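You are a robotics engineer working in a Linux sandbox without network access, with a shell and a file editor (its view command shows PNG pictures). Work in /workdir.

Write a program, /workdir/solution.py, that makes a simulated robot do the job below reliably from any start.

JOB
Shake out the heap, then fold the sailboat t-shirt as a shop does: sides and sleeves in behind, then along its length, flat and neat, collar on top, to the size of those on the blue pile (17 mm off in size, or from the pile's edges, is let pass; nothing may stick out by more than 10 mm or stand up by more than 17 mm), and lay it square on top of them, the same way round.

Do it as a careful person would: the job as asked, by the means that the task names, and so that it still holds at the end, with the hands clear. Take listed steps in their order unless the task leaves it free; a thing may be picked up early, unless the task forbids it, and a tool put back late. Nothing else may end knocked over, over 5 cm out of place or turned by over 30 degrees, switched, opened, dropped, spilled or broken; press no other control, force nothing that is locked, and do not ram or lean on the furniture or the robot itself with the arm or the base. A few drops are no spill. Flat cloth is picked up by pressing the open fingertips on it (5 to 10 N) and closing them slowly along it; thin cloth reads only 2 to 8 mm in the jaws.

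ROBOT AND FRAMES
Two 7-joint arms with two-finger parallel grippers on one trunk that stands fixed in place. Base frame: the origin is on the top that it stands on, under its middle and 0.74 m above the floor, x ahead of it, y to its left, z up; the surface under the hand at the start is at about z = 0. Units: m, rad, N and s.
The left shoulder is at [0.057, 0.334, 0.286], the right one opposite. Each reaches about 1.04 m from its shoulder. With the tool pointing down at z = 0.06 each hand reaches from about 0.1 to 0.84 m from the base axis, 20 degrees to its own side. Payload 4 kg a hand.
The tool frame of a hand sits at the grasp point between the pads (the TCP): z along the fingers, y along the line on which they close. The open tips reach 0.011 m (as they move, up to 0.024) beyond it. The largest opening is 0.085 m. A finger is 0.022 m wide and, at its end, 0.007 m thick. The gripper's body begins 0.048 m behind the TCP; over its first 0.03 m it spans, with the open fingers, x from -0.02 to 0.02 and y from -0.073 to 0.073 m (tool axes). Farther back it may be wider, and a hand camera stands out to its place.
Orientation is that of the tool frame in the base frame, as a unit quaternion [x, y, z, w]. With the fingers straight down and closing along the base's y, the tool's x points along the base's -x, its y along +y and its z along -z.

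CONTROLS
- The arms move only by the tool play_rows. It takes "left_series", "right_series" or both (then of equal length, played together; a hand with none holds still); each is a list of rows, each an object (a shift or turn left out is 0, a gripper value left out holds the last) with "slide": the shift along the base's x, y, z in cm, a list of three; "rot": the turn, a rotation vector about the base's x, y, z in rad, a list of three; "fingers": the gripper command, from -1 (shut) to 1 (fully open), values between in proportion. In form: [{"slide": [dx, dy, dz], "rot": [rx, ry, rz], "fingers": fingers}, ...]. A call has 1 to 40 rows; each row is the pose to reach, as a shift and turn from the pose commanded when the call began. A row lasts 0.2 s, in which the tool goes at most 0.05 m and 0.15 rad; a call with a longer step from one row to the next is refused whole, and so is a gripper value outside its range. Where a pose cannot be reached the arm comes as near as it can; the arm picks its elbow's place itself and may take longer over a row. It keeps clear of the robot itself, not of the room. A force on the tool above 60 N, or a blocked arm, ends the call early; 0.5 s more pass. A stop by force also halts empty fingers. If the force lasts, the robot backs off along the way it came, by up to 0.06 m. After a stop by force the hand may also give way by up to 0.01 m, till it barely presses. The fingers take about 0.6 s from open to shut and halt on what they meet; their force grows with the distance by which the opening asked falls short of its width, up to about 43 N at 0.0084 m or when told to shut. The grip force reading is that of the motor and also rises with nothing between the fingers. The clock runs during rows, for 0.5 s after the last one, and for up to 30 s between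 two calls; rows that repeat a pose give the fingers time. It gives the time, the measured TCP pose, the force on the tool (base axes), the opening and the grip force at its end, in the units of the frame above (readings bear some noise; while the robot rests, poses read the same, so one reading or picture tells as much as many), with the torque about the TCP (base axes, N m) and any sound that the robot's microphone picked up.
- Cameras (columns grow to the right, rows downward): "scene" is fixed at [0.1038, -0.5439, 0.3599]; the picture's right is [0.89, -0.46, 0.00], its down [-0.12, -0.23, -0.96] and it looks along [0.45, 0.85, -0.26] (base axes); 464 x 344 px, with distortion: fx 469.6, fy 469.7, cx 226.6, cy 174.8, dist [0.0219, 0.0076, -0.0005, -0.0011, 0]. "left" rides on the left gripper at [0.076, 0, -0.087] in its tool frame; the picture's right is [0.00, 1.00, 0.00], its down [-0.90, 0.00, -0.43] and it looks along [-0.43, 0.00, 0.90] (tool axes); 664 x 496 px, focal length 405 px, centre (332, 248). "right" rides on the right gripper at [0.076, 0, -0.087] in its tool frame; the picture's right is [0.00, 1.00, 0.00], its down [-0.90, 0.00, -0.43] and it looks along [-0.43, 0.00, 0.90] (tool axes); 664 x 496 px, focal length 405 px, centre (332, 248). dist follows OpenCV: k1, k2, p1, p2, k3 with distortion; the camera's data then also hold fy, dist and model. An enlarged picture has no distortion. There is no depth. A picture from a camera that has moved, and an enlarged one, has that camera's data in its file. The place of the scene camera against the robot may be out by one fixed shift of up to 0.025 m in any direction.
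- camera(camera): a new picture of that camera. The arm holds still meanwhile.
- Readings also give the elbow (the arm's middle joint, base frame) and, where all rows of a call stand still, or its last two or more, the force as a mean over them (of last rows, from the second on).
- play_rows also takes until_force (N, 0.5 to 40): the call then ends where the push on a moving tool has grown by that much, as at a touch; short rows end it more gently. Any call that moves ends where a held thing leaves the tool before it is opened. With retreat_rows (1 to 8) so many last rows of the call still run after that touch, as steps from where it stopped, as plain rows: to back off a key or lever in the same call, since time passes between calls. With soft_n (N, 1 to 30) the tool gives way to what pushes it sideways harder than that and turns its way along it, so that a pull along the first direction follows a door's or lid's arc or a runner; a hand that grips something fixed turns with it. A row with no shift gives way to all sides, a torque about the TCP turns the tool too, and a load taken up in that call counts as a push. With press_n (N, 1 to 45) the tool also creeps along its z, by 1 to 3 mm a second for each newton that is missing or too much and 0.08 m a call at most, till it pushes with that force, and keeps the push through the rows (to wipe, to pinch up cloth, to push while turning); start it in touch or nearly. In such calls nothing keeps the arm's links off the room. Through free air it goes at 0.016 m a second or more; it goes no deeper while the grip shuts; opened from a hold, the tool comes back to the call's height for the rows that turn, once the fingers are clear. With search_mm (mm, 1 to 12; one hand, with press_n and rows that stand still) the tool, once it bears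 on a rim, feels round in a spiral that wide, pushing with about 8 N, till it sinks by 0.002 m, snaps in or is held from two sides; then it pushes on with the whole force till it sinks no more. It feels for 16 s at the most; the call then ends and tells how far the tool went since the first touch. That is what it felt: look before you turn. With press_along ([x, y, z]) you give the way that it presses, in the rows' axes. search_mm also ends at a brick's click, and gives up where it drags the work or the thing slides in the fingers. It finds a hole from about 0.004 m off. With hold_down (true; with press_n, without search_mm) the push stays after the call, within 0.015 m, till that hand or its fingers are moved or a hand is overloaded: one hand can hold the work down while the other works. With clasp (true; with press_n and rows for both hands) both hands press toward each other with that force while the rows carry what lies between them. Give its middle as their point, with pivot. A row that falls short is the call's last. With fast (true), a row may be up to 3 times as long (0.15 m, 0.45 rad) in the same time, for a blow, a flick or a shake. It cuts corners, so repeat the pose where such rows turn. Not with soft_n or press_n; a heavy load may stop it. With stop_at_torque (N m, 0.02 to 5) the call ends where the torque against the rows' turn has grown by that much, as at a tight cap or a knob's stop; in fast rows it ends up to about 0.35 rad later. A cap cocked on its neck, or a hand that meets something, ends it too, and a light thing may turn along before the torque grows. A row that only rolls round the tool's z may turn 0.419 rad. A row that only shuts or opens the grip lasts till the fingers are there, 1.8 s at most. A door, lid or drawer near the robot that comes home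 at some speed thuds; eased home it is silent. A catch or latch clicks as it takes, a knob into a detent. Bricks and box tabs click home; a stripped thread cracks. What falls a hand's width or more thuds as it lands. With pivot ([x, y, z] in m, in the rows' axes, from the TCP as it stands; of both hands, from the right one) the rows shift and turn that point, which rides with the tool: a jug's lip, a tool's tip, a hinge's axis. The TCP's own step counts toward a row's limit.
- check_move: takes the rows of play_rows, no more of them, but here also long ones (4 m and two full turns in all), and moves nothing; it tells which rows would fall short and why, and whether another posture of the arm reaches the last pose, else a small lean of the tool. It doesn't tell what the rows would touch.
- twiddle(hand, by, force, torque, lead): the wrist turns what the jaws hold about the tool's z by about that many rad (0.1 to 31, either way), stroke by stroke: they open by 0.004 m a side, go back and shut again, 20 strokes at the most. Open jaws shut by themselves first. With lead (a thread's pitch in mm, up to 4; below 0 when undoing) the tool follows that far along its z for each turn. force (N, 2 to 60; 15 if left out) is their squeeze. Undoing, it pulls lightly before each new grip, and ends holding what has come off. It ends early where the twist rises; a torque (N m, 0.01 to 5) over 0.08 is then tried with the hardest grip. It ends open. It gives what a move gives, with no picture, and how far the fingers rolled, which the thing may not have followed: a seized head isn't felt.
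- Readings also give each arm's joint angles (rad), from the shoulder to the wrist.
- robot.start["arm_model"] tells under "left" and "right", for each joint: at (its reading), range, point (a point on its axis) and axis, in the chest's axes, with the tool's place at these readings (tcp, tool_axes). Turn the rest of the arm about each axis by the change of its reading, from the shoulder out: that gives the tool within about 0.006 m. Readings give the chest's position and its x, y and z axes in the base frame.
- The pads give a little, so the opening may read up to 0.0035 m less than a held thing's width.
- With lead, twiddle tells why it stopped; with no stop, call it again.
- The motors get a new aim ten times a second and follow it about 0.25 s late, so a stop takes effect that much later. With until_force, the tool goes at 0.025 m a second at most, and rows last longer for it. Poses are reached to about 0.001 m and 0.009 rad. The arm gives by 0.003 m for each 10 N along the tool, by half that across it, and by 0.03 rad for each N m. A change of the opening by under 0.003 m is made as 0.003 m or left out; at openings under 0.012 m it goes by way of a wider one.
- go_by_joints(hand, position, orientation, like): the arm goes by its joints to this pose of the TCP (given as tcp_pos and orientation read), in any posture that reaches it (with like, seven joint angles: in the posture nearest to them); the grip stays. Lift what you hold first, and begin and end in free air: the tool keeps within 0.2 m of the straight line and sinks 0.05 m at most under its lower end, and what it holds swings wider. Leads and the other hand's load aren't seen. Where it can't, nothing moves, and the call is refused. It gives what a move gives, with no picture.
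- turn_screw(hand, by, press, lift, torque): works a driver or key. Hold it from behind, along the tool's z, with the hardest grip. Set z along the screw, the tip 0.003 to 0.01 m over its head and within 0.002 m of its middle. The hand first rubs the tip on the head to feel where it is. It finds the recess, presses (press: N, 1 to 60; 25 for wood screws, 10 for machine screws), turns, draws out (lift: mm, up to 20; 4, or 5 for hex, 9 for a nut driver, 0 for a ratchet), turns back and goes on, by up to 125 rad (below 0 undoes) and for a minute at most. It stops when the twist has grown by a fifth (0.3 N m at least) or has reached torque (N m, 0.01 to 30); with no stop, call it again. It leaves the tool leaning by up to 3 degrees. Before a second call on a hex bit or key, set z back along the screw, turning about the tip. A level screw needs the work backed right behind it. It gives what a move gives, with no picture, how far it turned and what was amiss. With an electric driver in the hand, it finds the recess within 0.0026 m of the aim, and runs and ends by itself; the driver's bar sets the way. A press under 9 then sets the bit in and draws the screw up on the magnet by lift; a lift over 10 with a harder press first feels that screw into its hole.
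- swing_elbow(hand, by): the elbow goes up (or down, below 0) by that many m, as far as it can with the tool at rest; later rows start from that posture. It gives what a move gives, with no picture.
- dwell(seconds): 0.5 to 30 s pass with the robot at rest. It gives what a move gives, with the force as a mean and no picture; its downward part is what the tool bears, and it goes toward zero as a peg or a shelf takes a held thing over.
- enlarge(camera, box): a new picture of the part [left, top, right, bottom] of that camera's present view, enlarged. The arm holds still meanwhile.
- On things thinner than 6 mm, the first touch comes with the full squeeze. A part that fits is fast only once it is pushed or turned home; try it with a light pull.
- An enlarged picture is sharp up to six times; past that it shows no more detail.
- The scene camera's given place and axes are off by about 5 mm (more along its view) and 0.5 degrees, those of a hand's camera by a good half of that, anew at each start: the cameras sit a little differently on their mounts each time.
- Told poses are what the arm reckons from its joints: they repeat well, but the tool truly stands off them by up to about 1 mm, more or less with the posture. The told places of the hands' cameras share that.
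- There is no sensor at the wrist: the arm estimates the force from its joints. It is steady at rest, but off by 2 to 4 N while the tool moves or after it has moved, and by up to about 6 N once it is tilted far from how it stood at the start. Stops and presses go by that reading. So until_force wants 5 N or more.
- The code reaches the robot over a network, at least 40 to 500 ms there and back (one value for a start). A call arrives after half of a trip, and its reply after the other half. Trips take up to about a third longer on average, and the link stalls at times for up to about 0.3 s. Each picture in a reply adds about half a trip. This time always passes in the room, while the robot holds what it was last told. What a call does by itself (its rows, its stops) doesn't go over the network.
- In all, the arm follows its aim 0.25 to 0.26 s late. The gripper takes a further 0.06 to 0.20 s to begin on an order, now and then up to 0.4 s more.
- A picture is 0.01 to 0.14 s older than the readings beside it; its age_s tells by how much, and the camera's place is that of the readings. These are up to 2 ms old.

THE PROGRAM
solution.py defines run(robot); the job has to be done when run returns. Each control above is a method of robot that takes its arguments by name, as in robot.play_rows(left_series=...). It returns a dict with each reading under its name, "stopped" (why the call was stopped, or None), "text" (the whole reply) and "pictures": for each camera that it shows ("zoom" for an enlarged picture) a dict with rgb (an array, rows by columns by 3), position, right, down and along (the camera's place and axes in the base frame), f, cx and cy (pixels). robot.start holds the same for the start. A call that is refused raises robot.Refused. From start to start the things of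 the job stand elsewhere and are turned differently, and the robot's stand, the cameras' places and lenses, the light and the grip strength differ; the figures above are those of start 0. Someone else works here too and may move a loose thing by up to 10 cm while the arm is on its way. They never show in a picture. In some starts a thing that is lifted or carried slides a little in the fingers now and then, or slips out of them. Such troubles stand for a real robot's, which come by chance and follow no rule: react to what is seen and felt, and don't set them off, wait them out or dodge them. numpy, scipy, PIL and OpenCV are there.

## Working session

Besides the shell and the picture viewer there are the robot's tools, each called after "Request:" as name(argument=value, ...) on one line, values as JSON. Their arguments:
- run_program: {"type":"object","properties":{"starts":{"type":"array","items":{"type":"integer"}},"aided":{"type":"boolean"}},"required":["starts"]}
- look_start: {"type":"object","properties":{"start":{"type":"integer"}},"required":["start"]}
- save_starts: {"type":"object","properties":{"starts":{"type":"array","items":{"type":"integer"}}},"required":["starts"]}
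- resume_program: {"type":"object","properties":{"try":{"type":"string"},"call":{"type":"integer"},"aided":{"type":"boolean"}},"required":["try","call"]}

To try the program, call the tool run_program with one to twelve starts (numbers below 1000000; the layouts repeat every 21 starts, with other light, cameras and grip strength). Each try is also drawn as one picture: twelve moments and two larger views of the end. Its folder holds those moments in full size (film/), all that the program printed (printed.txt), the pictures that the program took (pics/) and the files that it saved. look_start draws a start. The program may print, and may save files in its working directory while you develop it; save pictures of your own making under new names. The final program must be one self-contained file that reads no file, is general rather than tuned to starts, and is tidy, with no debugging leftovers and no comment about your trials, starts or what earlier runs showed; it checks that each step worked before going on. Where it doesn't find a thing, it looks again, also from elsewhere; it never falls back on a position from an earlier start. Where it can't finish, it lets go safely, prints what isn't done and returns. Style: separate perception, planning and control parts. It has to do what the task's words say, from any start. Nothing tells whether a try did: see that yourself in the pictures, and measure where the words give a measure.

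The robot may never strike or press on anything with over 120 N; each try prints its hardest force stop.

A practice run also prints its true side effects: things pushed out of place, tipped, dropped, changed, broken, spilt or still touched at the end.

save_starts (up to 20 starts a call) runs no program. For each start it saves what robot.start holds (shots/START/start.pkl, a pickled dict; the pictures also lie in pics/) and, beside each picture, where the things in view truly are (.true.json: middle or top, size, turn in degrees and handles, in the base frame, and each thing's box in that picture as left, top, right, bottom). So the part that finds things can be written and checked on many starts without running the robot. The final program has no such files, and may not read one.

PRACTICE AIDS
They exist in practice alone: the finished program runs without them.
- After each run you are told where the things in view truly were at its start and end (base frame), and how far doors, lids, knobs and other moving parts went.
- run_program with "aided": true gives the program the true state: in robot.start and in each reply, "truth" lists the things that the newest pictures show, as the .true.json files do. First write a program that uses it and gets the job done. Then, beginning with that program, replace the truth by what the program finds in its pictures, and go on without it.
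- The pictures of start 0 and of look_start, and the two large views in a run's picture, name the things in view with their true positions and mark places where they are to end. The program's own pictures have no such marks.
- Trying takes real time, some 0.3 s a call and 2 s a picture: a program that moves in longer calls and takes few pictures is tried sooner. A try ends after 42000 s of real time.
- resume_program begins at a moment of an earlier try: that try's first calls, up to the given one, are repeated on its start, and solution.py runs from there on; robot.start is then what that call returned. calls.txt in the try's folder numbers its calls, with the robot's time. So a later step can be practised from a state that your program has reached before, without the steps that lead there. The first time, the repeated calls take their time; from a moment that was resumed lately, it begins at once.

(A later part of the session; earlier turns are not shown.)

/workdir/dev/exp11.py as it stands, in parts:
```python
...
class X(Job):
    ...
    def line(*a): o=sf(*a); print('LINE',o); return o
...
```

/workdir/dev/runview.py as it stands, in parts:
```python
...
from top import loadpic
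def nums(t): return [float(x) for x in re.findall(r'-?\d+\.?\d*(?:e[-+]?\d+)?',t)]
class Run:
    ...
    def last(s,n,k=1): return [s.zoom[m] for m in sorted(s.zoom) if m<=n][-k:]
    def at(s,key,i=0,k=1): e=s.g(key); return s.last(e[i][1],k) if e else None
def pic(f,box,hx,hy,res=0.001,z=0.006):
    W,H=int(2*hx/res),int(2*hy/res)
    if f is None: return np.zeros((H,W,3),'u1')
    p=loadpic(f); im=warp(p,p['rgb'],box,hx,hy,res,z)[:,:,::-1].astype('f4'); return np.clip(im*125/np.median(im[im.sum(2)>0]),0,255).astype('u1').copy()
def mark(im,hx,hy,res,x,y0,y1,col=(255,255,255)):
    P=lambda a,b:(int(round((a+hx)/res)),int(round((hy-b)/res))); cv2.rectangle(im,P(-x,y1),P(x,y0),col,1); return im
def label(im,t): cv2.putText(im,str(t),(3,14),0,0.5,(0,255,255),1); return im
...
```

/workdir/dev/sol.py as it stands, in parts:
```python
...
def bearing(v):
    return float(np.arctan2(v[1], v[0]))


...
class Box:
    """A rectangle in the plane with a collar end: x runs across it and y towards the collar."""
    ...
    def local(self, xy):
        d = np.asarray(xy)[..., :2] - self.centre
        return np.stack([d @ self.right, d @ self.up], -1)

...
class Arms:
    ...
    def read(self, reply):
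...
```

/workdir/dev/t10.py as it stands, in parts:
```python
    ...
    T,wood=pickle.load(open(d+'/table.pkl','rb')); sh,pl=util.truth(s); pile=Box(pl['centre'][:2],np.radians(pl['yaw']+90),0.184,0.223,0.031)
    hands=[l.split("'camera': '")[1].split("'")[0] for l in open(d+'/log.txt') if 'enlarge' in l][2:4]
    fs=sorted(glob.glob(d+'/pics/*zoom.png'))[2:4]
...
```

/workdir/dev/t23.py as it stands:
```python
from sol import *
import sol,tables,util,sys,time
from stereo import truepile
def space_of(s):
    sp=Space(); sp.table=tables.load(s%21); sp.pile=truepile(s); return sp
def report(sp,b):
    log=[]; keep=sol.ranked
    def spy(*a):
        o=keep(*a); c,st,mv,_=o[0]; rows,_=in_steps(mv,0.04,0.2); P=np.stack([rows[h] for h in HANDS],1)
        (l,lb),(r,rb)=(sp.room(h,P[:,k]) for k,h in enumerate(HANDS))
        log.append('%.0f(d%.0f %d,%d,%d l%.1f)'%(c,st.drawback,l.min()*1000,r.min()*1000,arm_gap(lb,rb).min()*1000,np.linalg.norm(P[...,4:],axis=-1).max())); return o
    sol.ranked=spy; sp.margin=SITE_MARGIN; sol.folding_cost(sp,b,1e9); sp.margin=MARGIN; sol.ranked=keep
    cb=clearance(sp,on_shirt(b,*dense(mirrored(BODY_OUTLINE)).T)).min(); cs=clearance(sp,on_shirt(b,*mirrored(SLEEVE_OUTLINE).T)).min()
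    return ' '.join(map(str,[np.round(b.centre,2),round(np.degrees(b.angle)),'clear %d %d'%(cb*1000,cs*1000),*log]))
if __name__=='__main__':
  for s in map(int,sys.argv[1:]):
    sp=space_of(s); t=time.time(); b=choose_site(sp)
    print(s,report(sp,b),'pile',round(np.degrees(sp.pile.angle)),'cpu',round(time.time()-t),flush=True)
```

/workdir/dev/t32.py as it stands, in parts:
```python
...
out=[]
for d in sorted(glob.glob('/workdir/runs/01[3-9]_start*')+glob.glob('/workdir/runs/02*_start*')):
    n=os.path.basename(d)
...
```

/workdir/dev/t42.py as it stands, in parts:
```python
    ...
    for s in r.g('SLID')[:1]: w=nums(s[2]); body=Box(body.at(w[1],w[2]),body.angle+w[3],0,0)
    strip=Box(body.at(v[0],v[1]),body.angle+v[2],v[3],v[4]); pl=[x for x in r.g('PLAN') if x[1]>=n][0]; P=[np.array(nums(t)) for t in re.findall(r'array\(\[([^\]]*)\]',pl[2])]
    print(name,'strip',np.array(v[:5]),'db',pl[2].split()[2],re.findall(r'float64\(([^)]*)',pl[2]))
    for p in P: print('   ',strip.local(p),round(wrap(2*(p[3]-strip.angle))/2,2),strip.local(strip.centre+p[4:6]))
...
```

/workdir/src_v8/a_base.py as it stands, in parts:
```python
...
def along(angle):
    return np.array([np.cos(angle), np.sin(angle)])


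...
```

```bash
cd /workdir/dev; cat > t43.py <<'E'
import sys,glob,re,numpy as np
from sol import *
def nums(t): return [float(x) for x in re.findall(r'-?\d+\.?\d*(?:e[-+]?\d+)?',t)]
rows=[]
for d in sorted(glob.glob('/workdir/runs/01[6-9]_start*')+glob.glob('/workdir/runs/02*_start*')):
    try: L=[l for l in open(d+'/log.txt').read().split('\n') if l and not l.startswith('#')]
    except: continue
    k=[i for i,l in enumerate(L) if l.startswith('STRIP')]; m=[i for i,l in enumerate(L) if l.startswith('PACKET')]
    if not k or not m: continue
    S=L[k[0]:m[0]+1]; j=[l for l in S if l.startswith('JAWS')]; h=[l for l in S if l.startswith('HELD')]; pl=[l for l in S if l.startswith('PLAN')]
    if len(j)!=1 or not h: continue
    P=[np.array(nums(t)) for t in re.findall(r'array\(\[([^\]]*)\]',pl[0])]
    a=(P[0][:2]+P[2][:2])/2; b=(P[1][:2]+P[3][:2])/2; f=Box(a,bearing(a-b),0,0)
    s=np.sign(f.local(P[0][:2])[0])
    p=nums(S[-1]); J=nums(j[0]); H=nums(h[0])
    print(d[-12:].replace('_start',' '),'L%2d'%(int(d.split('start')[1])%21),'lefthand at',int(s),'db',pl[0].split()[2],'dy %.3f'%(f.local(P[0][:2])[1]-f.local(P[2][:2])[1]),'lean',re.findall(r'float64\(([^)]*)',pl[0]),j[0][5:],'|',h[0][5:],'| x %.3f ang %.3f w %.3f l %.3f'%(p[0],p[2],p[3],p[4]))
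E
./py t43.py
```

```text
016 254 L 2 lefthand at -1 db 0.0 dy 0.011 lean ['0.17', '0.43'] 3.5/6 2.3/11 | 2.7/4 2.0/11 | x 0.002 ang 0.021 w 0.201 l 0.214
016 263 L11 lefthand at -1 db 0.0 dy 0.001 lean ['0.21', '0.39'] 2.5/26 2.5/8 | 2.5/26 1.9/7 | x 0.000 ang 0.042 w 0.195 l 0.217
017 273 L 0 lefthand at -1 db 0.0 dy -0.003 lean ['0.45', '0.4'] 3.2/5 2.7/12 | 3.2/5 2.7/11 | x -0.001 ang 0.073 w 0.192 l 0.228
017 274 L 1 lefthand at -1 db 3.0 dy 0.003 lean ['0.48', '0.49'] 2.9/24 2.9/5 | 2.9/24 2.3/4 | x -0.001 ang 0.047 w 0.189 l 0.228
017 276 L 3 lefthand at -1 db 0.0 dy -0.000 lean ['0.46', '0.39'] 5.6/6 4.3/6 | 3.6/43 3.2/43 | x -0.002 ang 0.061 w 0.192 l 0.226
017 277 L 4 lefthand at -1 db 1.5 dy 0.013 lean ['0.46', '0.39'] 3.6/10 3.2/5 | 3.2/10 2.9/4 | x 0.005 ang 0.100 w 0.226 l 0.227
017 280 L 7 lefthand at -1 db 3.0 dy 0.007 lean ['0.66', '0.33'] 2.4/8 4.8/4 | 2.4/7 2.4/26 | x 0.006 ang -0.028 w 0.195 l 0.215
017 281 L 8 lefthand at -1 db 0.0 dy 0.011 lean ['0.45', '0.35'] 4.4/4 4.4/6 | 4.0/5 3.6/6 | x -0.002 ang 0.005 w 0.184 l 0.234
017 282 L 9 lefthand at -1 db 3.0 dy 0.004 lean ['0.45', '0.45'] 2.4/32 2.4/13 | 2.4/31 2.4/13 | x 0.000 ang 0.036 w 0.199 l 0.229
017 287 L14 lefthand at -1 db 0.0 dy -0.009 lean ['0.46', '0.31'] 32.3/26 3.5/14 | 32.3/26 2.9/12 | x 0.023 ang -0.463 w 0.204 l 0.207
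018 296 L 2 lefthand at -1 db 0.0 dy 0.007 lean ['0.45', '0.32'] 3.6/28 3.6/32 | 3.2/28 3.2/33 | x -0.005 ang 0.002 w 0.183 l 0.237
018 299 L 5 lefthand at -1 db 0.0 dy -0.010 lean ['0.33', '0.27'] 2.5/2 1.9/20 | 1.5/20 1.9/20 | x 0.006 ang -0.060 w 0.168 l 0.227
018 300 L 6 lefthand at -1 db 0.0 dy 0.011 lean ['0.43', '0.4'] 1.6/33 1.9/8 | 1.2/33 1.9/8 | x 0.003 ang -0.054 w 0.186 l 0.218
018 302 L 8 lefthand at -1 db 0.0 dy 0.008 lean ['0.5', '0.37'] 2.7/18 2.7/31 | 2.7/19 2.7/30 | x 0.003 ang 0.035 w 0.177 l 0.222
018 304 L10 lefthand at -1 db 0.0 dy 0.007 lean ['0.55', '0.47'] 2.6/32 3.3/32 | 2.6/32 3.3/32 | x 0.001 ang 0.023 w 0.185 l 0.224
018 308 L14 lefthand at -1 db 5.0 dy 0.003 lean ['0.46', '0.31'] 3.3/8 2.2/30 | 3.0/6 1.9/31 | x -0.004 ang 0.033 w 0.184 l 0.221
018 309 L15 lefthand at -1 db 0.0 dy 0.004 lean ['0.36', '0.39'] 4.0/20 4.4/6 | 3.6/21 4.0/5 | x -0.008 ang 0.031 w 0.185 l 0.222
018 310 L16 lefthand at -1 db 0.0 dy 0.003 lean ['0.23', '0.26'] 3.4/21 2.7/10 | 3.4/21 2.3/8 | x -0.004 ang 0.011 w 0.183 l 0.224
018 311 L17 lefthand at -1 db 0.0 dy 0.009 lean ['0.64', '0.28'] 3.2/24 2.4/37 | 2.7/23 2.0/37 | x 0.002 ang -0.034 w 0.181 l 0.236
018 313 L19 lefthand at -1 db 0.0 dy 0.010 lean ['0.3', '0.3'] 4.0/7 4.0/8 | 3.6/7 2.9/7 | x -0.001 ang 0.067 w 0.192 l 0.230
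018 314 L20 lefthand at -1 db 0.0 dy -0.001 lean ['0.3', '0.26'] 2.0/26 2.3/19 | 2.0/26 2.3/18 | x -0.004 ang 0.034 w 0.175 l 0.225
019 315 L 0 lefthand at -1 db 0.0 dy 0.009 lean ['0.2', '0.4'] 3.3/32 5.1/4 | 3.3/32 3.3/32 | x -0.004 ang 0.014 w 0.185 l 0.222
019 316 L 1 lefthand at -1 db 0.0 dy 0.013 lean ['0.27', '0.4'] 2.7/37 2.3/33 | 2.7/37 2.3/33 | x -0.006 ang 0.016 w 0.178 l 0.225
019 318 L 3 lefthand at -1 db 0.0 dy 0.005 lean ['0.45', '0.32'] 4.3/9 2.4/45 | 4.1/7 2.0/45 | x 0.006 ang 0.044 w 0.185 l 0.220
019 319 L 4 lefthand at -1 db 0.0 dy 0.004 lean ['0.5', '0.39'] 2.8/10 2.3/24 | 2.3/9 2.3/24 | x 0.001 ang 0.079 w 0.186 l 0.228
019 320 L 5 lefthand at -1 db 0.0 dy -0.020 lean ['0.29', '0.26'] 1.7/40 2.3/35 | 1.7/40 2.3/36 | x 0.005 ang -0.049 w 0.166 l 0.217
019 321 L 6 lefthand at -1 db 0.0 dy 0.109 lean ['0.45', '0.4'] 2.2/28 1.1/34 | 2.2/28 1.1/34 | x -0.006 ang -0.115 w 0.194 l 0.234
019 322 L 7 lefthand at -1 db 5.0 dy 0.001 lean ['0.47', '0.36'] 2.0/42 3.1/38 | 2.0/42 2.7/37 | x 0.007 ang -0.043 w 0.187 l 0.230
019 324 L 9 lefthand at -1 db 0.0 dy 0.002 lean ['0.2', '0.4'] 3.2/14 3.2/38 | 3.2/13 2.8/38 | x 0.000 ang -0.004 w 0.175 l 0.238
019 334 L19 lefthand at -1 db 0.0 dy -0.016 lean ['0.51', '0.28'] 2.3/14 2.3/24 | 2.3/13 2.3/24 | x -0.005 ang 0.020 w 0.174 l 0.226
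019 335 L20 lefthand at -1 db 0.0 dy 0.125 lean ['0.16', '0.27'] 3.6/20 1.2/2 | 3.6/21 0.4/0 | x -0.012 ang 0.293 w 0.184 l 0.210
020 337 L 1 lefthand at -1 db 0.0 dy 0.009 lean ['0.24', '0.4'] 3.2/38 2.7/21 | 3.2/38 2.7/42 | x -0.008 ang 0.099 w 0.181 l 0.220
020 340 L 4 lefthand at -1 db 0.0 dy 0.014 lean ['0.23', '0.4'] 2.7/22 2.5/23 | 2.7/21 2.5/23 | x -0.008 ang 0.021 w 0.190 l 0.223
020 341 L 5 lefthand at -1 db 2.0 dy 0.024 lean ['0.54', '0.25'] 3.5/20 3.5/41 | 2.9/41 3.2/40 | x 0.007 ang -0.205 w 0.242 l 0.245
020 342 L 6 lefthand at -1 db 0.0 dy 0.017 lean ['0.36', '0.26'] 2.8/29 4.3/29 | 2.4/29 4.1/29 | x -0.001 ang 0.042 w 0.184 l 0.224
020 343 L 7 lefthand at -1 db 0.0 dy 0.003 lean ['0.48', '0.34'] 3.2/24 3.2/24 | 3.2/24 3.2/24 | x -0.003 ang 0.011 w 0.192 l 0.242
020 344 L 8 lefthand at -1 db 0.0 dy 0.016 lean ['0.67', '0.35'] 3.7/11 3.2/33 | 3.7/10 3.2/33 | x -0.006 ang -0.021 w 0.191 l 0.229
020 346 L10 lefthand at 1 db 0.0 dy 0.004 lean ['0.6', '0.4'] 2.7/33 4.2/12 | 2.7/33 4.2/12 | x -0.006 ang -0.042 w 0.193 l 0.222
020 347 L11 lefthand at -1 db 0.0 dy 0.004 lean ['0.45', '0.4'] 3.2/15 2.3/35 | 3.2/16 2.3/35 | x 0.002 ang 0.055 w 0.183 l 0.210
020 349 L13 lefthand at -1 db 0.0 dy -0.006 lean ['0.46', '0.39'] 3.2/24 4.0/24 | 3.2/24 3.6/24 | x -0.004 ang -0.051 w 0.190 l 0.215
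020 352 L16 lefthand at -1 db 0.0 dy 0.014 lean ['1.03', '0.23'] 3.5/39 4.8/6 | 3.2/38 4.5/6 | x -0.002 ang 0.086 w 0.190 l 0.220
020 355 L19 lefthand at -1 db 0.0 dy 0.005 lean ['0.56', '0.52'] 3.3/40 3.3/32 | 3.3/41 3.3/31 | x 0.001 ang -0.067 w 0.178 l 0.224
020 356 L20 lefthand at -1 db 0.0 dy 0.006 lean ['0.53', '0.27'] 3.2/44 3.2/38 | 2.8/44 3.2/38 | x -0.007 ang -0.003 w 0.178 l 0.218
021 360 L 3 lefthand at -1 db 5.0 dy 0.017 lean ['0.55', '0.33'] 2.9/38 2.4/36 | 2.4/38 2.4/35 | x 0.017 ang 0.130 w 0.199 l 0.242
021 362 L 5 lefthand at -1 db 2.0 dy -0.000 lean ['0.54', '0.26'] 3.2/24 4.4/8 | 2.8/24 4.0/6 | x -0.009 ang 0.020 w 0.205 l 0.228
021 363 L 6 lefthand at -1 db 0.0 dy -0.010 lean ['0.45', '0.29'] 4.0/21 4.5/21 | 3.5/21 4.5/21 | x 0.002 ang 0.072 w 0.173 l 0.226
021 367 L10 lefthand at -1 db 2.0 dy -0.012 lean ['0.61', '0.27'] 3.0/36 6.3/4 | 2.2/35 2.2/39 | x -0.003 ang -0.120 w 0.174 l 0.239
021 369 L12 lefthand at -1 db 0.0 dy -0.008 lean ['0.59', '0.32'] 3.7/30 3.1/30 | 3.1/29 2.7/29 | x 0.000 ang -0.113 w 0.180 l 0.193
021 373 L16 lefthand at -1 db 0.0 dy 0.003 lean ['0.73', '0.25'] 2.3/36 3.4/16 | 2.3/36 3.4/16 | x -0.001 ang 0.127 w 0.234 l 0.239
021 374 L17 lefthand at -1 db 0.0 dy 0.009 lean ['0.63', '0.28'] 3.2/41 2.9/28 | 3.2/41 2.9/28 | x 0.001 ang -0.021 w 0.200 l 0.228
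021 376 L19 lefthand at -1 db 0.0 dy 0.004 lean ['0.33', '0.29'] 4.4/3 4.8/12 | 4.4/4 4.4/20 | x -0.010 ang -0.016 w 0.191 l 0.228
021 383 L 5 lefthand at -1 db 2.0 dy -0.003 lean ['0.48', '0.29'] 5.2/16 6.4/6 | 4.3/14 3.5/22 | x -0.004 ang -0.097 w 0.181 l 0.236
021 384 L 6 lefthand at -1 db 0.0 dy 0.011 lean ['0.28', '0.2'] 3.7/18 3.7/24 | 3.7/18 3.7/24 | x 0.004 ang 0.056 w 0.194 l 0.218
022 400 L 1 lefthand at -1 db 0.0 dy 0.016 lean ['0.45', '0.2'] 2.3/39 4.0/44 | 2.3/38 4.0/44 | x -0.002 ang -0.024 w 0.182 l 0.203
022 404 L 5 lefthand at -1 db 0.0 dy 0.004 lean ['0.42', '0.29'] 2.9/42 3.5/37 | 2.9/42 3.2/36 | x -0.008 ang 0.009 w 0.209 l 0.239
022 405 L 6 lefthand at -1 db 0.0 dy 0.013 lean ['0.45', '0.26'] 5.5/4 3.1/25 | 5.1/3 2.7/25 | x -0.004 ang 0.002 w 0.199 l 0.231
022 409 L10 lefthand at -1 db 5.0 dy 0.012 lean ['0.47', '0.23'] 4.3/7 3.5/6 | 4.1/6 3.5/5 | x 0.006 ang 0.005 w 0.193 l 0.226
022 410 L11 lefthand at -1 db 0.0 dy 0.007 lean ['0.46', '0.39'] 4.0/16 3.6/10 | 3.2/26 3.6/9 | x -0.006 ang 0.081 w 0.198 l 0.231
022 411 L12 lefthand at -1 db 2.0 dy 0.003 lean ['0.45', '0.32'] 4.4/33 5.3/8 | 3.5/32 4.4/6 | x -0.010 ang 0.122 w 0.183 l 0.213
022 416 L17 lefthand at -1 db 2.0 dy 0.017 lean ['0.8', '0.35'] 3.6/21 4.0/4 | 3.6/22 4.0/5 | x -0.006 ang 0.100 w 0.177 l 0.229
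022 418 L19 lefthand at -1 db 0.0 dy 0.026 lean ['0.58', '0.3'] 2.7/40 3.2/34 | 2.5/40 3.2/33 | x -0.008 ang 0.011 w 0.187 l 0.228
022 419 L20 lefthand at -1 db 0.0 dy -0.000 lean ['0.44', '0.52'] 2.7/22 4.3/7 | 2.4/22 4.1/6 | x -0.000 ang 0.016 w 0.192 l 0.234
022 426 L 6 lefthand at -1 db 0.0 dy 0.014 lean ['0.46', '0.39'] 4.3/6 3.6/20 | 4.0/6 3.6/21 | x -0.001 ang 0.045 w 0.183 l 0.217
```

```bash
cd /workdir; ls -la --time-style=full-iso src_v*/d_plan.py | awk '{print $6,$7,$9}'; ls -ld --time-style=full-iso runs/01[5-9]_start* runs/02*_start* | awk '{print substr($9,6,3),$6,substr($7,1,5)}' | sort -u -k1,1; for v in 4 5 6; do echo "--- v$v"; sed -n '/^def fold_over/,/^def side_holds/p;/^def shoulder/,/^def fold_holds/p;/^def length_fold/,/^def /p' src_v$v/d_plan.py | awk '!s[$0]++' | head -42; grep -n "^SHOULDER_\|^FALLS" src_v$v/d_plan.py; done
```

```text
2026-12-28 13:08:48.517447567 src_v1/d_plan.py
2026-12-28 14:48:10.454652134 src_v2/d_plan.py
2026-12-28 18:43:21.527858411 src_v3/d_plan.py
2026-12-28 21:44:04.740742668 src_v4/d_plan.py
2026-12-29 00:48:15.842173676 src_v5/d_plan.py
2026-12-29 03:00:38.227182701 src_v6/d_plan.py
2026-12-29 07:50:38.090046672 src_v7/d_plan.py
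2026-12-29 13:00:38.761542609 src_v8/d_plan.py
015 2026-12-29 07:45
016 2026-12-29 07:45
017 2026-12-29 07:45
018 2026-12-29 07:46
019 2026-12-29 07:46
020 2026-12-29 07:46
021 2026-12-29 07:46
022 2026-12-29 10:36
--- v4
def fold_over(grip, end, end_z, direction, lean=0.4):
    """A path that goes up and down at about 45 degrees, so that the flap does not pull at the rest."""
    share = np.linspace(0, 1, 7)
    start_z, span = grip.pose[2], end - grip.place
    z = start_z + share * (end_z - start_z) + 0.88 * np.linalg.norm(span) * np.minimum(share, 1 - share)
    leans = np.outer(np.clip(1.25 * share, 0, 1), lean * direction - grip.pose[4:]) + grip.pose[4:]
    skew = wrap(bearing(grip.outward) - bearing(-direction))
    return np.column_stack([grip.place + np.outer(share, span), z, grip.pose[3] - 2 * skew * share, leans])

def side_holds(cloth, body, side):
def shoulder_holds(cloth, strip):
    """Where to take the shoulders when both sides are folded in."""
    right, left = (cloth.reaches(strip, side, [strip.length / 2 - 0.07])[0] for side in (1, -1))
    return [cloth.inside_edge(strip.at((right - left) / 2 + side * LENGTH["x"], 0.0), strip.up, LENGTH["inset"]) for side in (1, -1)]
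def length_folds(holds, strip, pile):
    """Ways to fold the collar end over the hem, so that it is as long as the pile."""
    line = strip.length / 2 - pile.length - FALLS_SHORT / 2
    for drawback, skew in ((0.0, LENGTH["skew"]), (2.0, 0.3), (5.0, 0.9), (6.0, 0.0)):
        grips = [Grip(place, rotated(strip.up, -side * skew), LENGTH["start_lean"]) for place, side in zip(holds, (1, -1))]
        x, y = strip.local(np.array(holds)).T
        ends = strip.at(x - x.mean() / 2, 2 * line - y)
        yield Step(grips, [fold_over(grip, end, LENGTH["z"], -strip.up, LENGTH["lean"]) for grip, end in zip(grips, ends)], LENGTH["opening"], 0.03,
                   drawback=drawback)
def fold_holds(cloth, packet):
17:FALLS_SHORT = 0.058  # what the bend and the pinch take off a flap that is folded over
--- v5
def fold_over(grip, end, end_z, direction):
    """A path that goes up and down at about 45 degrees, so that the flap does not pull at the rest."""
    share = np.linspace(0, 1, 7)
    start_z, span = grip.pose[2], end - grip.place
    z = start_z + share * (end_z - start_z) + 0.88 * np.linalg.norm(span) * np.minimum(share, 1 - share)
    leans = np.outer(np.clip(1.25 * share, 0, 1), 0.4 * direction - grip.pose[4:]) + grip.pose[4:]
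    skew = wrap(bearing(grip.outward) - bearing(-direction))
    return np.column_stack([grip.place + np.outer(share, span), z, grip.pose[3] - 2 * skew * share, leans])

def side_holds(cloth, body, side, deeper):
def shoulder_holds(cloth, strip, deeper):
    """Where to take the shoulders when both sides are folded in."""
    right, left = (cloth.reaches(strip, side, [strip.length / 2 - 0.07])[0] for side in (1, -1))
    return [cloth.inside_edge(strip.at((right - left) / 2 + side * SHOULDER_X, 0.0), strip.up, SHOULDER_INSET + deeper)
            for side in (1, -1)]
def length_folds(holds, strip, pile):
    """Ways to fold the collar end over the hem, so that it is as long as the pile."""
    line = strip.length / 2 - pile.length - FALLS_SHORT / 2
    for drawback, skew in ((0.0, 0.6), (2.0, 0.3), (5.0, 0.9), (6.0, 0.0)):
        grips = [Grip(place, rotated(strip.up, -side * skew), 0.1) for place, side in zip(holds, (1, -1))]
        x, y = strip.local(np.array(holds)).T
        ends = strip.at(x - x.mean() / 2, 2 * line - y)
        paths = [fold_over(grip, end, 0.014, -strip.up) for grip, end in zip(grips, ends)]
        yield Step(grips, paths, 0.048, 0.03, drawback=drawback)
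def fold_holds(cloth, packet, deeper):
17:FALLS_SHORT = 0.058  # what the bend and the pinch take off a flap that is folded over
18:SHOULDER_X, SHOULDER_INSET = 0.072, 0.034
--- v6
def fold_over(grip, end, end_z, direction):
    """A path that goes up and down at about 45 degrees, so that the flap does not pull at the rest."""
    share = np.linspace(0, 1, 7)
    start_z, span = grip.pose[2], end - grip.place
    z = start_z + share * (end_z - start_z) + 0.88 * np.linalg.norm(span) * np.minimum(share, 1 - share)
    leans = np.outer(np.clip(1.25 * share, 0, 1), 0.4 * direction - grip.pose[4:]) + grip.pose[4:]
    skew = wrap(bearing(grip.outward) - bearing(-direction))
    return np.column_stack([grip.place + np.outer(share, span), z, grip.pose[3] - 2 * skew * share, leans])

def side_holds(cloth, body, side, deeper):
def shoulders(cloth, strip):
    """The corners at the collar end when both sides are folded in, and how far that end has been pushed together."""
    corners = [corner_of(cloth, 1.7 * side * strip.right + strip.up, 0.0) for side in (1, -1)]
    return corners, strip.length / 2 - strip.local(cloth.outline)[:, 1].max()
def length_folds(corners, slack, strip, pile, deeper=0.0):
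    """Ways to fold the collar end over the hem, so that it is as long as the pile."""
    line = strip.length / 2 - pile.length - (FALLS_SHORT + slack) / 2
    for drawback, skew in ((0.0, 0.6), (2.0, 0.3), (5.0, 0.9), (6.0, 0.0)):
        holds = [corner - (SHOULDER_INSET + deeper) * rotated(strip.up, -side * max(skew, 0.55))
                 for corner, side in zip(corners, (1, -1))]
        grips = [Grip(place, rotated(strip.up, -side * skew), 0.1) for place, side in zip(holds, (1, -1))]
        x, y = strip.local(np.array(holds)).T
        ends = strip.at(x - x.mean() / 2, 2 * line - y)
        paths = [fold_over(grip, end, 0.014, -strip.up) for grip, end in zip(grips, ends)]
        yield Step(grips, paths, SHOULDER_INSET + 0.02, 0.03, drawback=drawback)
def fold_holds(cloth, packet, deeper):
21:FALLS_SHORT = 0.062  # what the bend and the pinch take off a flap that is folded over
22:SHOULDER_INSET = 0.031
```

```bash
cd /workdir/dev; cat > v14.py <<'E'
import sys
from runview import *
b=sys.argv[1]; rows=[[],[],[]]
def frame(r):
    body=r.body
    for s in r.g('SLID')[:1]: w=nums(s[2]); body=Box(body.at(w[1],w[2]),body.angle+w[3],0,0)
    v=nums(r.g('STRIP')[0][2]); return Box(body.at(v[0],v[1]),body.angle+v[2],v[3],v[4])
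def planned(r,after,im,box,hx,hy,res,end=False):
    pl=[x for x in r.g('PLAN') if x[1]>=after][0][2]; v=[nums(t) for t in re.findall(r'array\(\[([^\]]*)\]',pl)]
    for p,c in zip((v[1],v[3]) if end else (v[0],v[2]),((0,0,255),(0,255,0))):
        q=box.local(np.array(p[:2])); P=lambda a:(int((a[0]+hx)/res),int((hy-a[1])/res))
        d=box.local(box.centre+along(p[3]+np.pi/2))*(0.004 if end else 0.0255); cv2.line(im,P(q-d),P(q+d),c,1); cv2.circle(im,P(q+d),3,c,1); cv2.circle(im,P(q-d),3,c,1)
    return [x for x in r.g('JAWS') if x[1]>=after][0][2][5:]
res=0.0007 if len(sys.argv)<=6 else 0.0011
for s in sys.argv[2:]:
    r=Run(f'{b}_start{s}'); st=frame(r); e=r.g('STRIP')[0]
    box=Box(st.at(0,0.13),st.angle,0,0); im=pic(r.at('STRIP')[0],box,0.125,0.11,res,0.008); t=planned(r,e[1],im,box,0.125,0.11,res); rows[0].append(label(im,f'{s} {t}'))
    box=Box(st.at(0,-0.175),st.angle,0,0); im=pic(r.at('PACKET')[0],box,0.125,0.135,res,0.016); planned(r,e[1],im,box,0.125,0.135,res,True)
    rows[1].append(mark(im,0.125,0.135,res,st.width/2,0.175-st.length/2,0.14))
    if r.g('STACK'):
        p=nums([x for x in r.g('PILE') if x[1]<r.g('STACK')[0][1]][-1][2]); pile=Box(p[1:3],p[3]+np.pi,0,0)
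        rows[2].append(mark(pic(r.at('STACK',0,2)[0],pile,0.125,0.135,res,0.059),0.125,0.135,res,0.0945,-0.1145,0.1145))
    else: rows[2].append(rows[1][-1]*0)
cv2.imwrite('/workdir/view/a.png',np.vstack([np.hstack(x) for x in rows]))
E
./py v14.py 022 405 404 426 411
```

```text
(no output)
```

View /workdir/view/a.png

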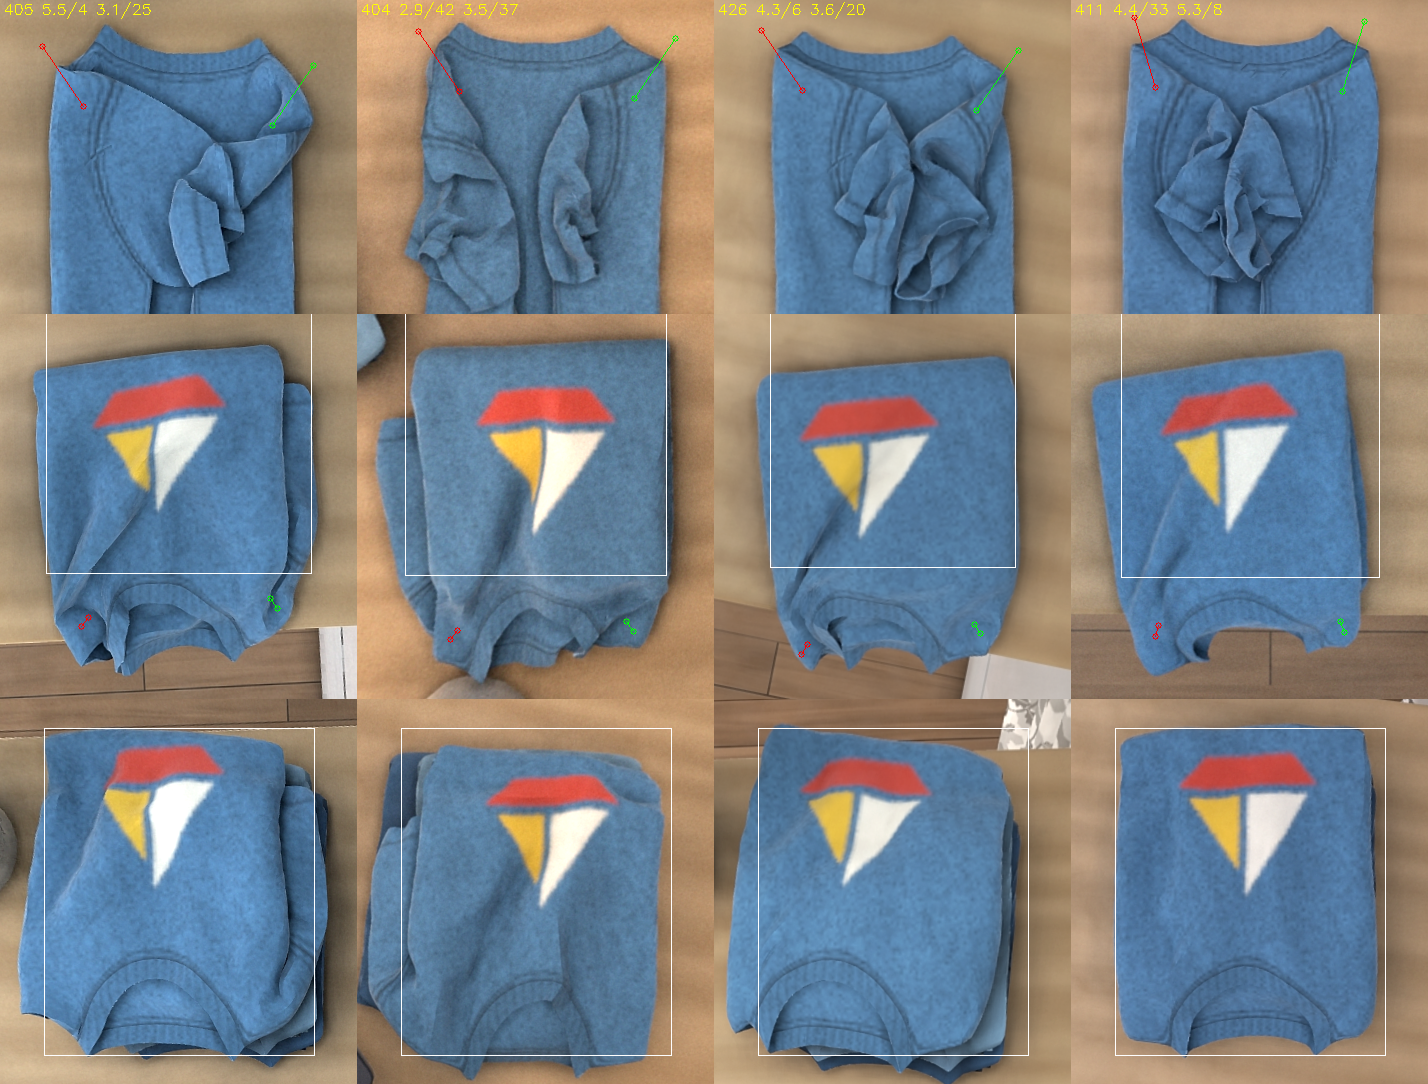

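```bash
cd /workdir/dev; cat > v15.py <<'E'
import sys
from runview import *
b=sys.argv[1]; rows=[]
for s in sys.argv[2:]:
    r=Run(f'{b}_start{s}'); n0=r.g('BODY')[0][1]; n1=r.g('STRIP')[0][1]; ims=[]
    seen=[e[1] for e in r.g('SEEN') if n0<=e[1]<=n1][:4]
    for n in seen:
        box=Box(r.body.at(0,0.10),r.body.angle,0,0); hx,hy,res=0.245,0.14,0.0013
        im=pic(r.last(n)[0],box,hx,hy,res,0.006)
        pl=[x for x in r.g('PLAN') if x[1]>=n][0][2]; v=[nums(t) for t in re.findall(r'array\(\[([^\]]*)\]',pl)]
        P=lambda a:(int((a[0]+hx)/res),int((hy-a[1])/res))
        for k,p in enumerate(v):
            q=box.local(np.array(p[:2])); d=box.local(box.centre+along(p[3]+np.pi/2))*(0.004 if k%2 else 0.018); c=(0,0,255) if k<2 else (0,255,0)
            cv2.line(im,P(q-d),P(q+d),c,1); cv2.circle(im,P(q+d),3,c,1); cv2.circle(im,P(q-d),3,c,1)
        ims.append(label(im,f'{s} db{pl.split()[2]} '+' '.join(re.findall(r'float64\(([^)]*)',pl))))
    rows.append(np.hstack(ims+[ims[0]*0]*(4-len(ims))))
cv2.imwrite('/workdir/view/a.png',np.vstack(rows))
E
./py v15.py 022 405 404 426 400 409
```

```text
(no output)
```

View /workdir/view/a.png

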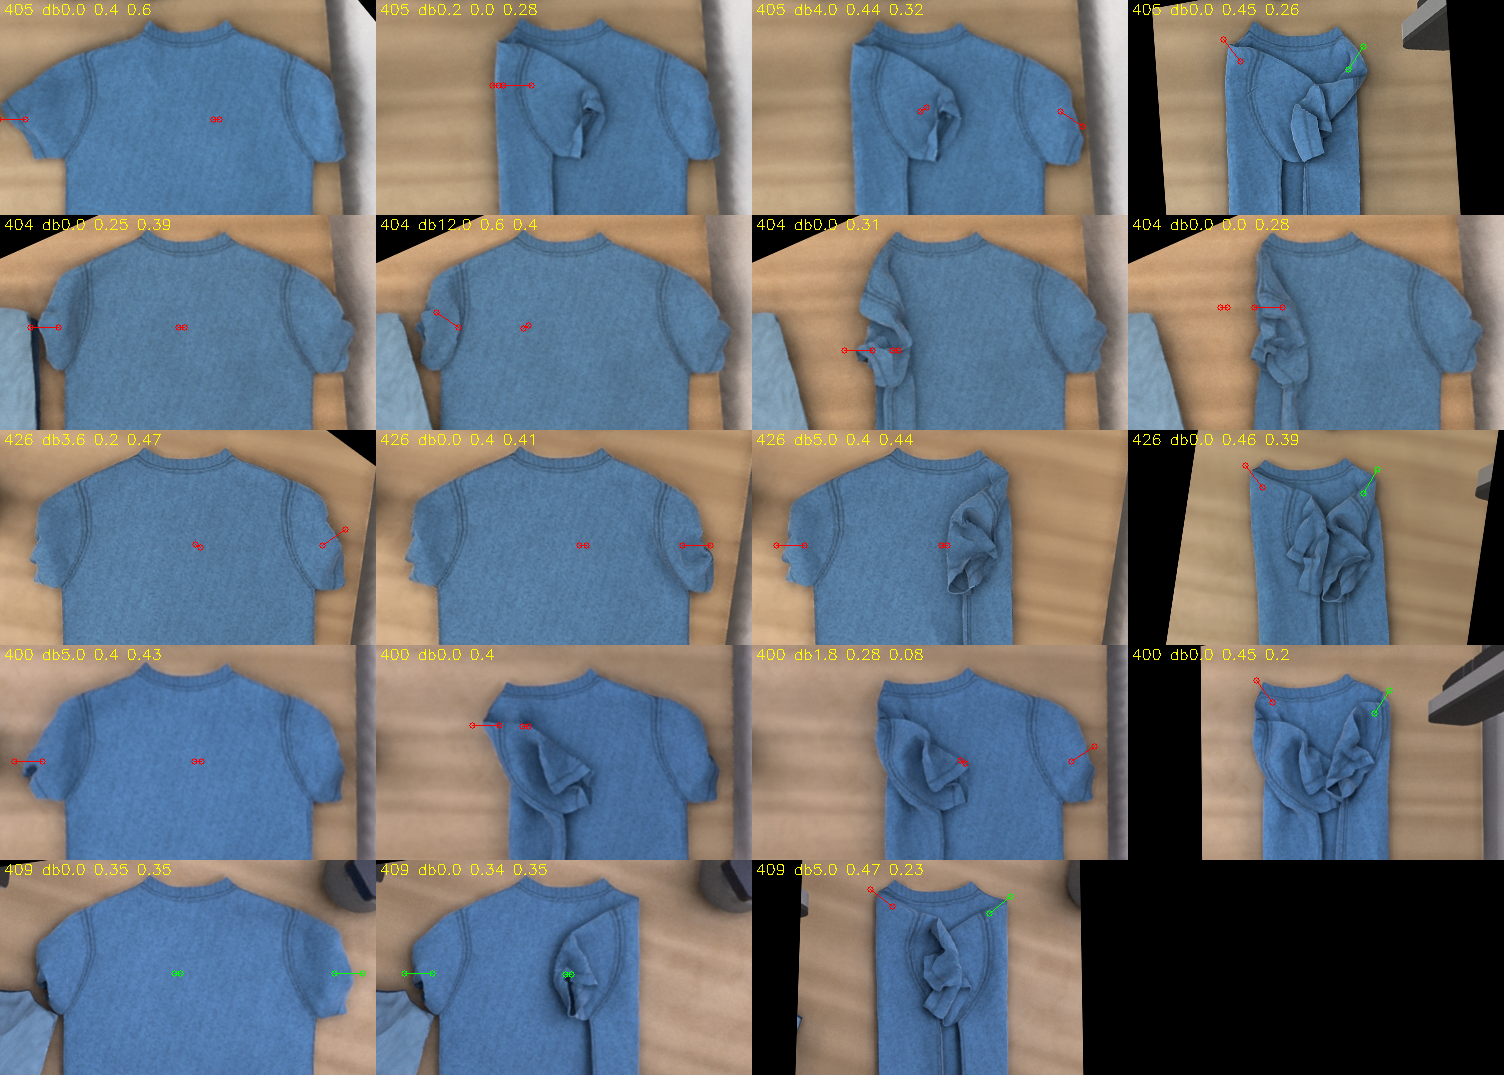

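```bash
cd /workdir/dev; cat ed.py; cat t26.py; cat t16.py | head -60; cat py
```

```text
def sub(name,*pairs):
    p=f'/workdir/src/{name}.py'; s=open(p).read()
    for a,b in zip(pairs[::2],pairs[1::2]):
        assert s.count(a)==1,(name,s.count(a),a[:80]); s=s.replace(a,b)
    open(p,'w').write(s)
from t23 import *
import sol,pickle
np.set_printoptions(precision=2,suppress=True)
def report(sp,b):
    log=[]
    for steps in site_tasks(b,sp.pile):
        c,st,mv,_=ranked(sp.but(margin=SITE_MARGIN),steps)[0]; rows,_=in_steps(mv,0.04,0.2); P=np.stack([rows[h] for h in HANDS],1)
        (l,lb),(r,rb)=(sp.room(h,P[:,k]) for k,h in enumerate(HANDS))
        log.append('%.0f(d%.0f %d,%d,%d)'%(c,st.drawback,l.min()*1000,r.min()*1000,arm_gap(lb,rb).min()*1000))
    cb=clearance(sp,on_shirt(b,*dense(mirrored(BODY_OUTLINE)).T)).min(); cs=clearance(sp,on_shirt(b,*mirrored(SLEEVE_OUTLINE).T)).min()
    return ' '.join(map(str,[np.round(b.centre,2),round(np.degrees(b.angle)),'clear %d %d'%(cb*1000,cs*1000),*log]))
def heap_of(s): return dense(np.array(util.truth(s)[0]['corners'])[:,:2],0.01)
if __name__=='__main__':
  keep=sol.choose_site
  for s in map(int,sys.argv[1:]):
    sp=space_of(s); t=time.time(); L=[]
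    def spy(space,*a): o=keep(space,*a); L.append('%s:%s'%(np.round(sp.pile.local(space.pile.centre),2)+0.,round(o[0])) if o[1] else ''); return o
    sol.choose_site=spy; route=choose_route(sp,heap_of(s)); q=sp.but(pile=sp.pile.shifted(sum(route))); b=spy(q)[1]; pickle.dump((route,b),open(f'/tmp/site{s}.pkl','wb')); M=list(filter(None,L))
    print(s,len(L),M[0],M[-1],'legs',len(route),'cpu',round(time.time()-t),report(sp.but(pile=sp.pile.shifted(sum(route))),b),flush=True)
import sys,io,contextlib,traceback,mock,importlib,sol,tables,time,numpy as np
from sol import *
exp=importlib.import_module(sys.argv[1])
def clipx(P,lo,hi): return np.c_[P[:,0].clip(lo,hi),P[:,1]]
SH=mirrored(np.array([[0.161,0],[0.158,0.25],[0.2,0.25],[0.232,0.32],[0.19,0.365],[0.125,0.398],[0.052,0.437]]))
JOB=[None]; init=Job.__init__
def spy(s,r): JOB[0]=s; init(s,r)
Job.__init__=spy
keep=sol.shaken_lie
def cso(step):
    o=keep(step); JOB[0].area=Box(o.outline.mean(0),bearing(o.way),0,0); m.polys=[(JOB[0].area.at(*np.array([[0.155,-0.12],[0.16,0.02],[0.21,0.1],[0.05,0.16],[-0.05,0.16],[-0.21,0.1],[-0.16,0.02],[-0.155,-0.12]]).T),(65,110,150),0.004)]; return o
sol.shaken_lie=cso
pp=Job.push_pile
def push_pile(job,goal):
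    old=job.space.pile.centre; pp(job,goal); d=job.space.pile.centre-old; m.pile=dict(m.pile,centre=[*(np.array(m.pile['centre'][:2])+d),0.031])
    if len(m.polys[0])>2 and m.polys[0][2]>0.05: m.polys=[(p[0]+d,*p[1:]) for p in m.polys]
Job.push_pile=push_pile
sol.relief=lambda views,places:np.full(len(places),0.039 if len(places)>0 else 0)
def hook():
    n=[0]
    def h(s,w0):
        if any(w0[h]<0.001 and s.w[h]>0.01 for h in HANDS):
            job=JOB[0]; i=min(n[0],5); n[0]+=1
            strip=clipx(SH,-0.092,0.092); pk=np.array([[0.092,-0.028],[0.092,0.2],[-0.092,0.2],[-0.092,-0.028]])
            put=lambda P:on_shirt(job.site,*P.T)
            P=[SH,put(SH),put(clipx(SH,-0.09,1)),put(strip),put(pk),job.space.pile.corners()][i]
            s.polys=[(P,(65,110,150),0.054 if i==5 else 0.004)]+([(job.space.pile.corners(-0.06) if i==5 else put(np.array([[.03,.05],[.03,.1],[-.03,.1],[-.03,.05]])),(200,60,60),0.055 if i==5 else 0.016)] if i>=4 else [])
    return h
s=int(sys.argv[2]); m=mock.Mock(s%21,tables.load(s%21),True); m.hook=hook()
c=np.array(m.shirt['own_corners'])[:,:2]; u=unit(c[2]-c[3]); mid=(c[2]+c[3])/2
m.polys=[(np.array([c[2]+0.012*u,mid+0.09*left_of(u)-0.02*u,c[3]-0.022*u,mid-0.09*left_of(u)-0.02*u]),(65,110,150))]
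buf=io.StringIO(); t=time.time()
try:
    with contextlib.redirect_stdout(buf): exp.run(m,s)
except Exception: print(traceback.format_exc()[-700:])
L=buf.getvalue().split('\n')
print(s,'t',round(m.t),'worst',round(m.worst,3),'cpu',round(time.time()-t,1),*[l[:90] for l in L if l.startswith(('ROOM','SITE','Not','The','Start'))],'db',*[l.split()[2] for l in L if l.startswith('PLAN')],'mock',buf.getvalue().count('MOCK'),flush=True)
open(f'/tmp/mock{s}.txt','w').write(buf.getvalue())
#!/bin/bash
cd /workdir/dev; OMP_NUM_THREADS=1 PYTHONPATH=.:$PYTHONPATH exec python "$@"
```

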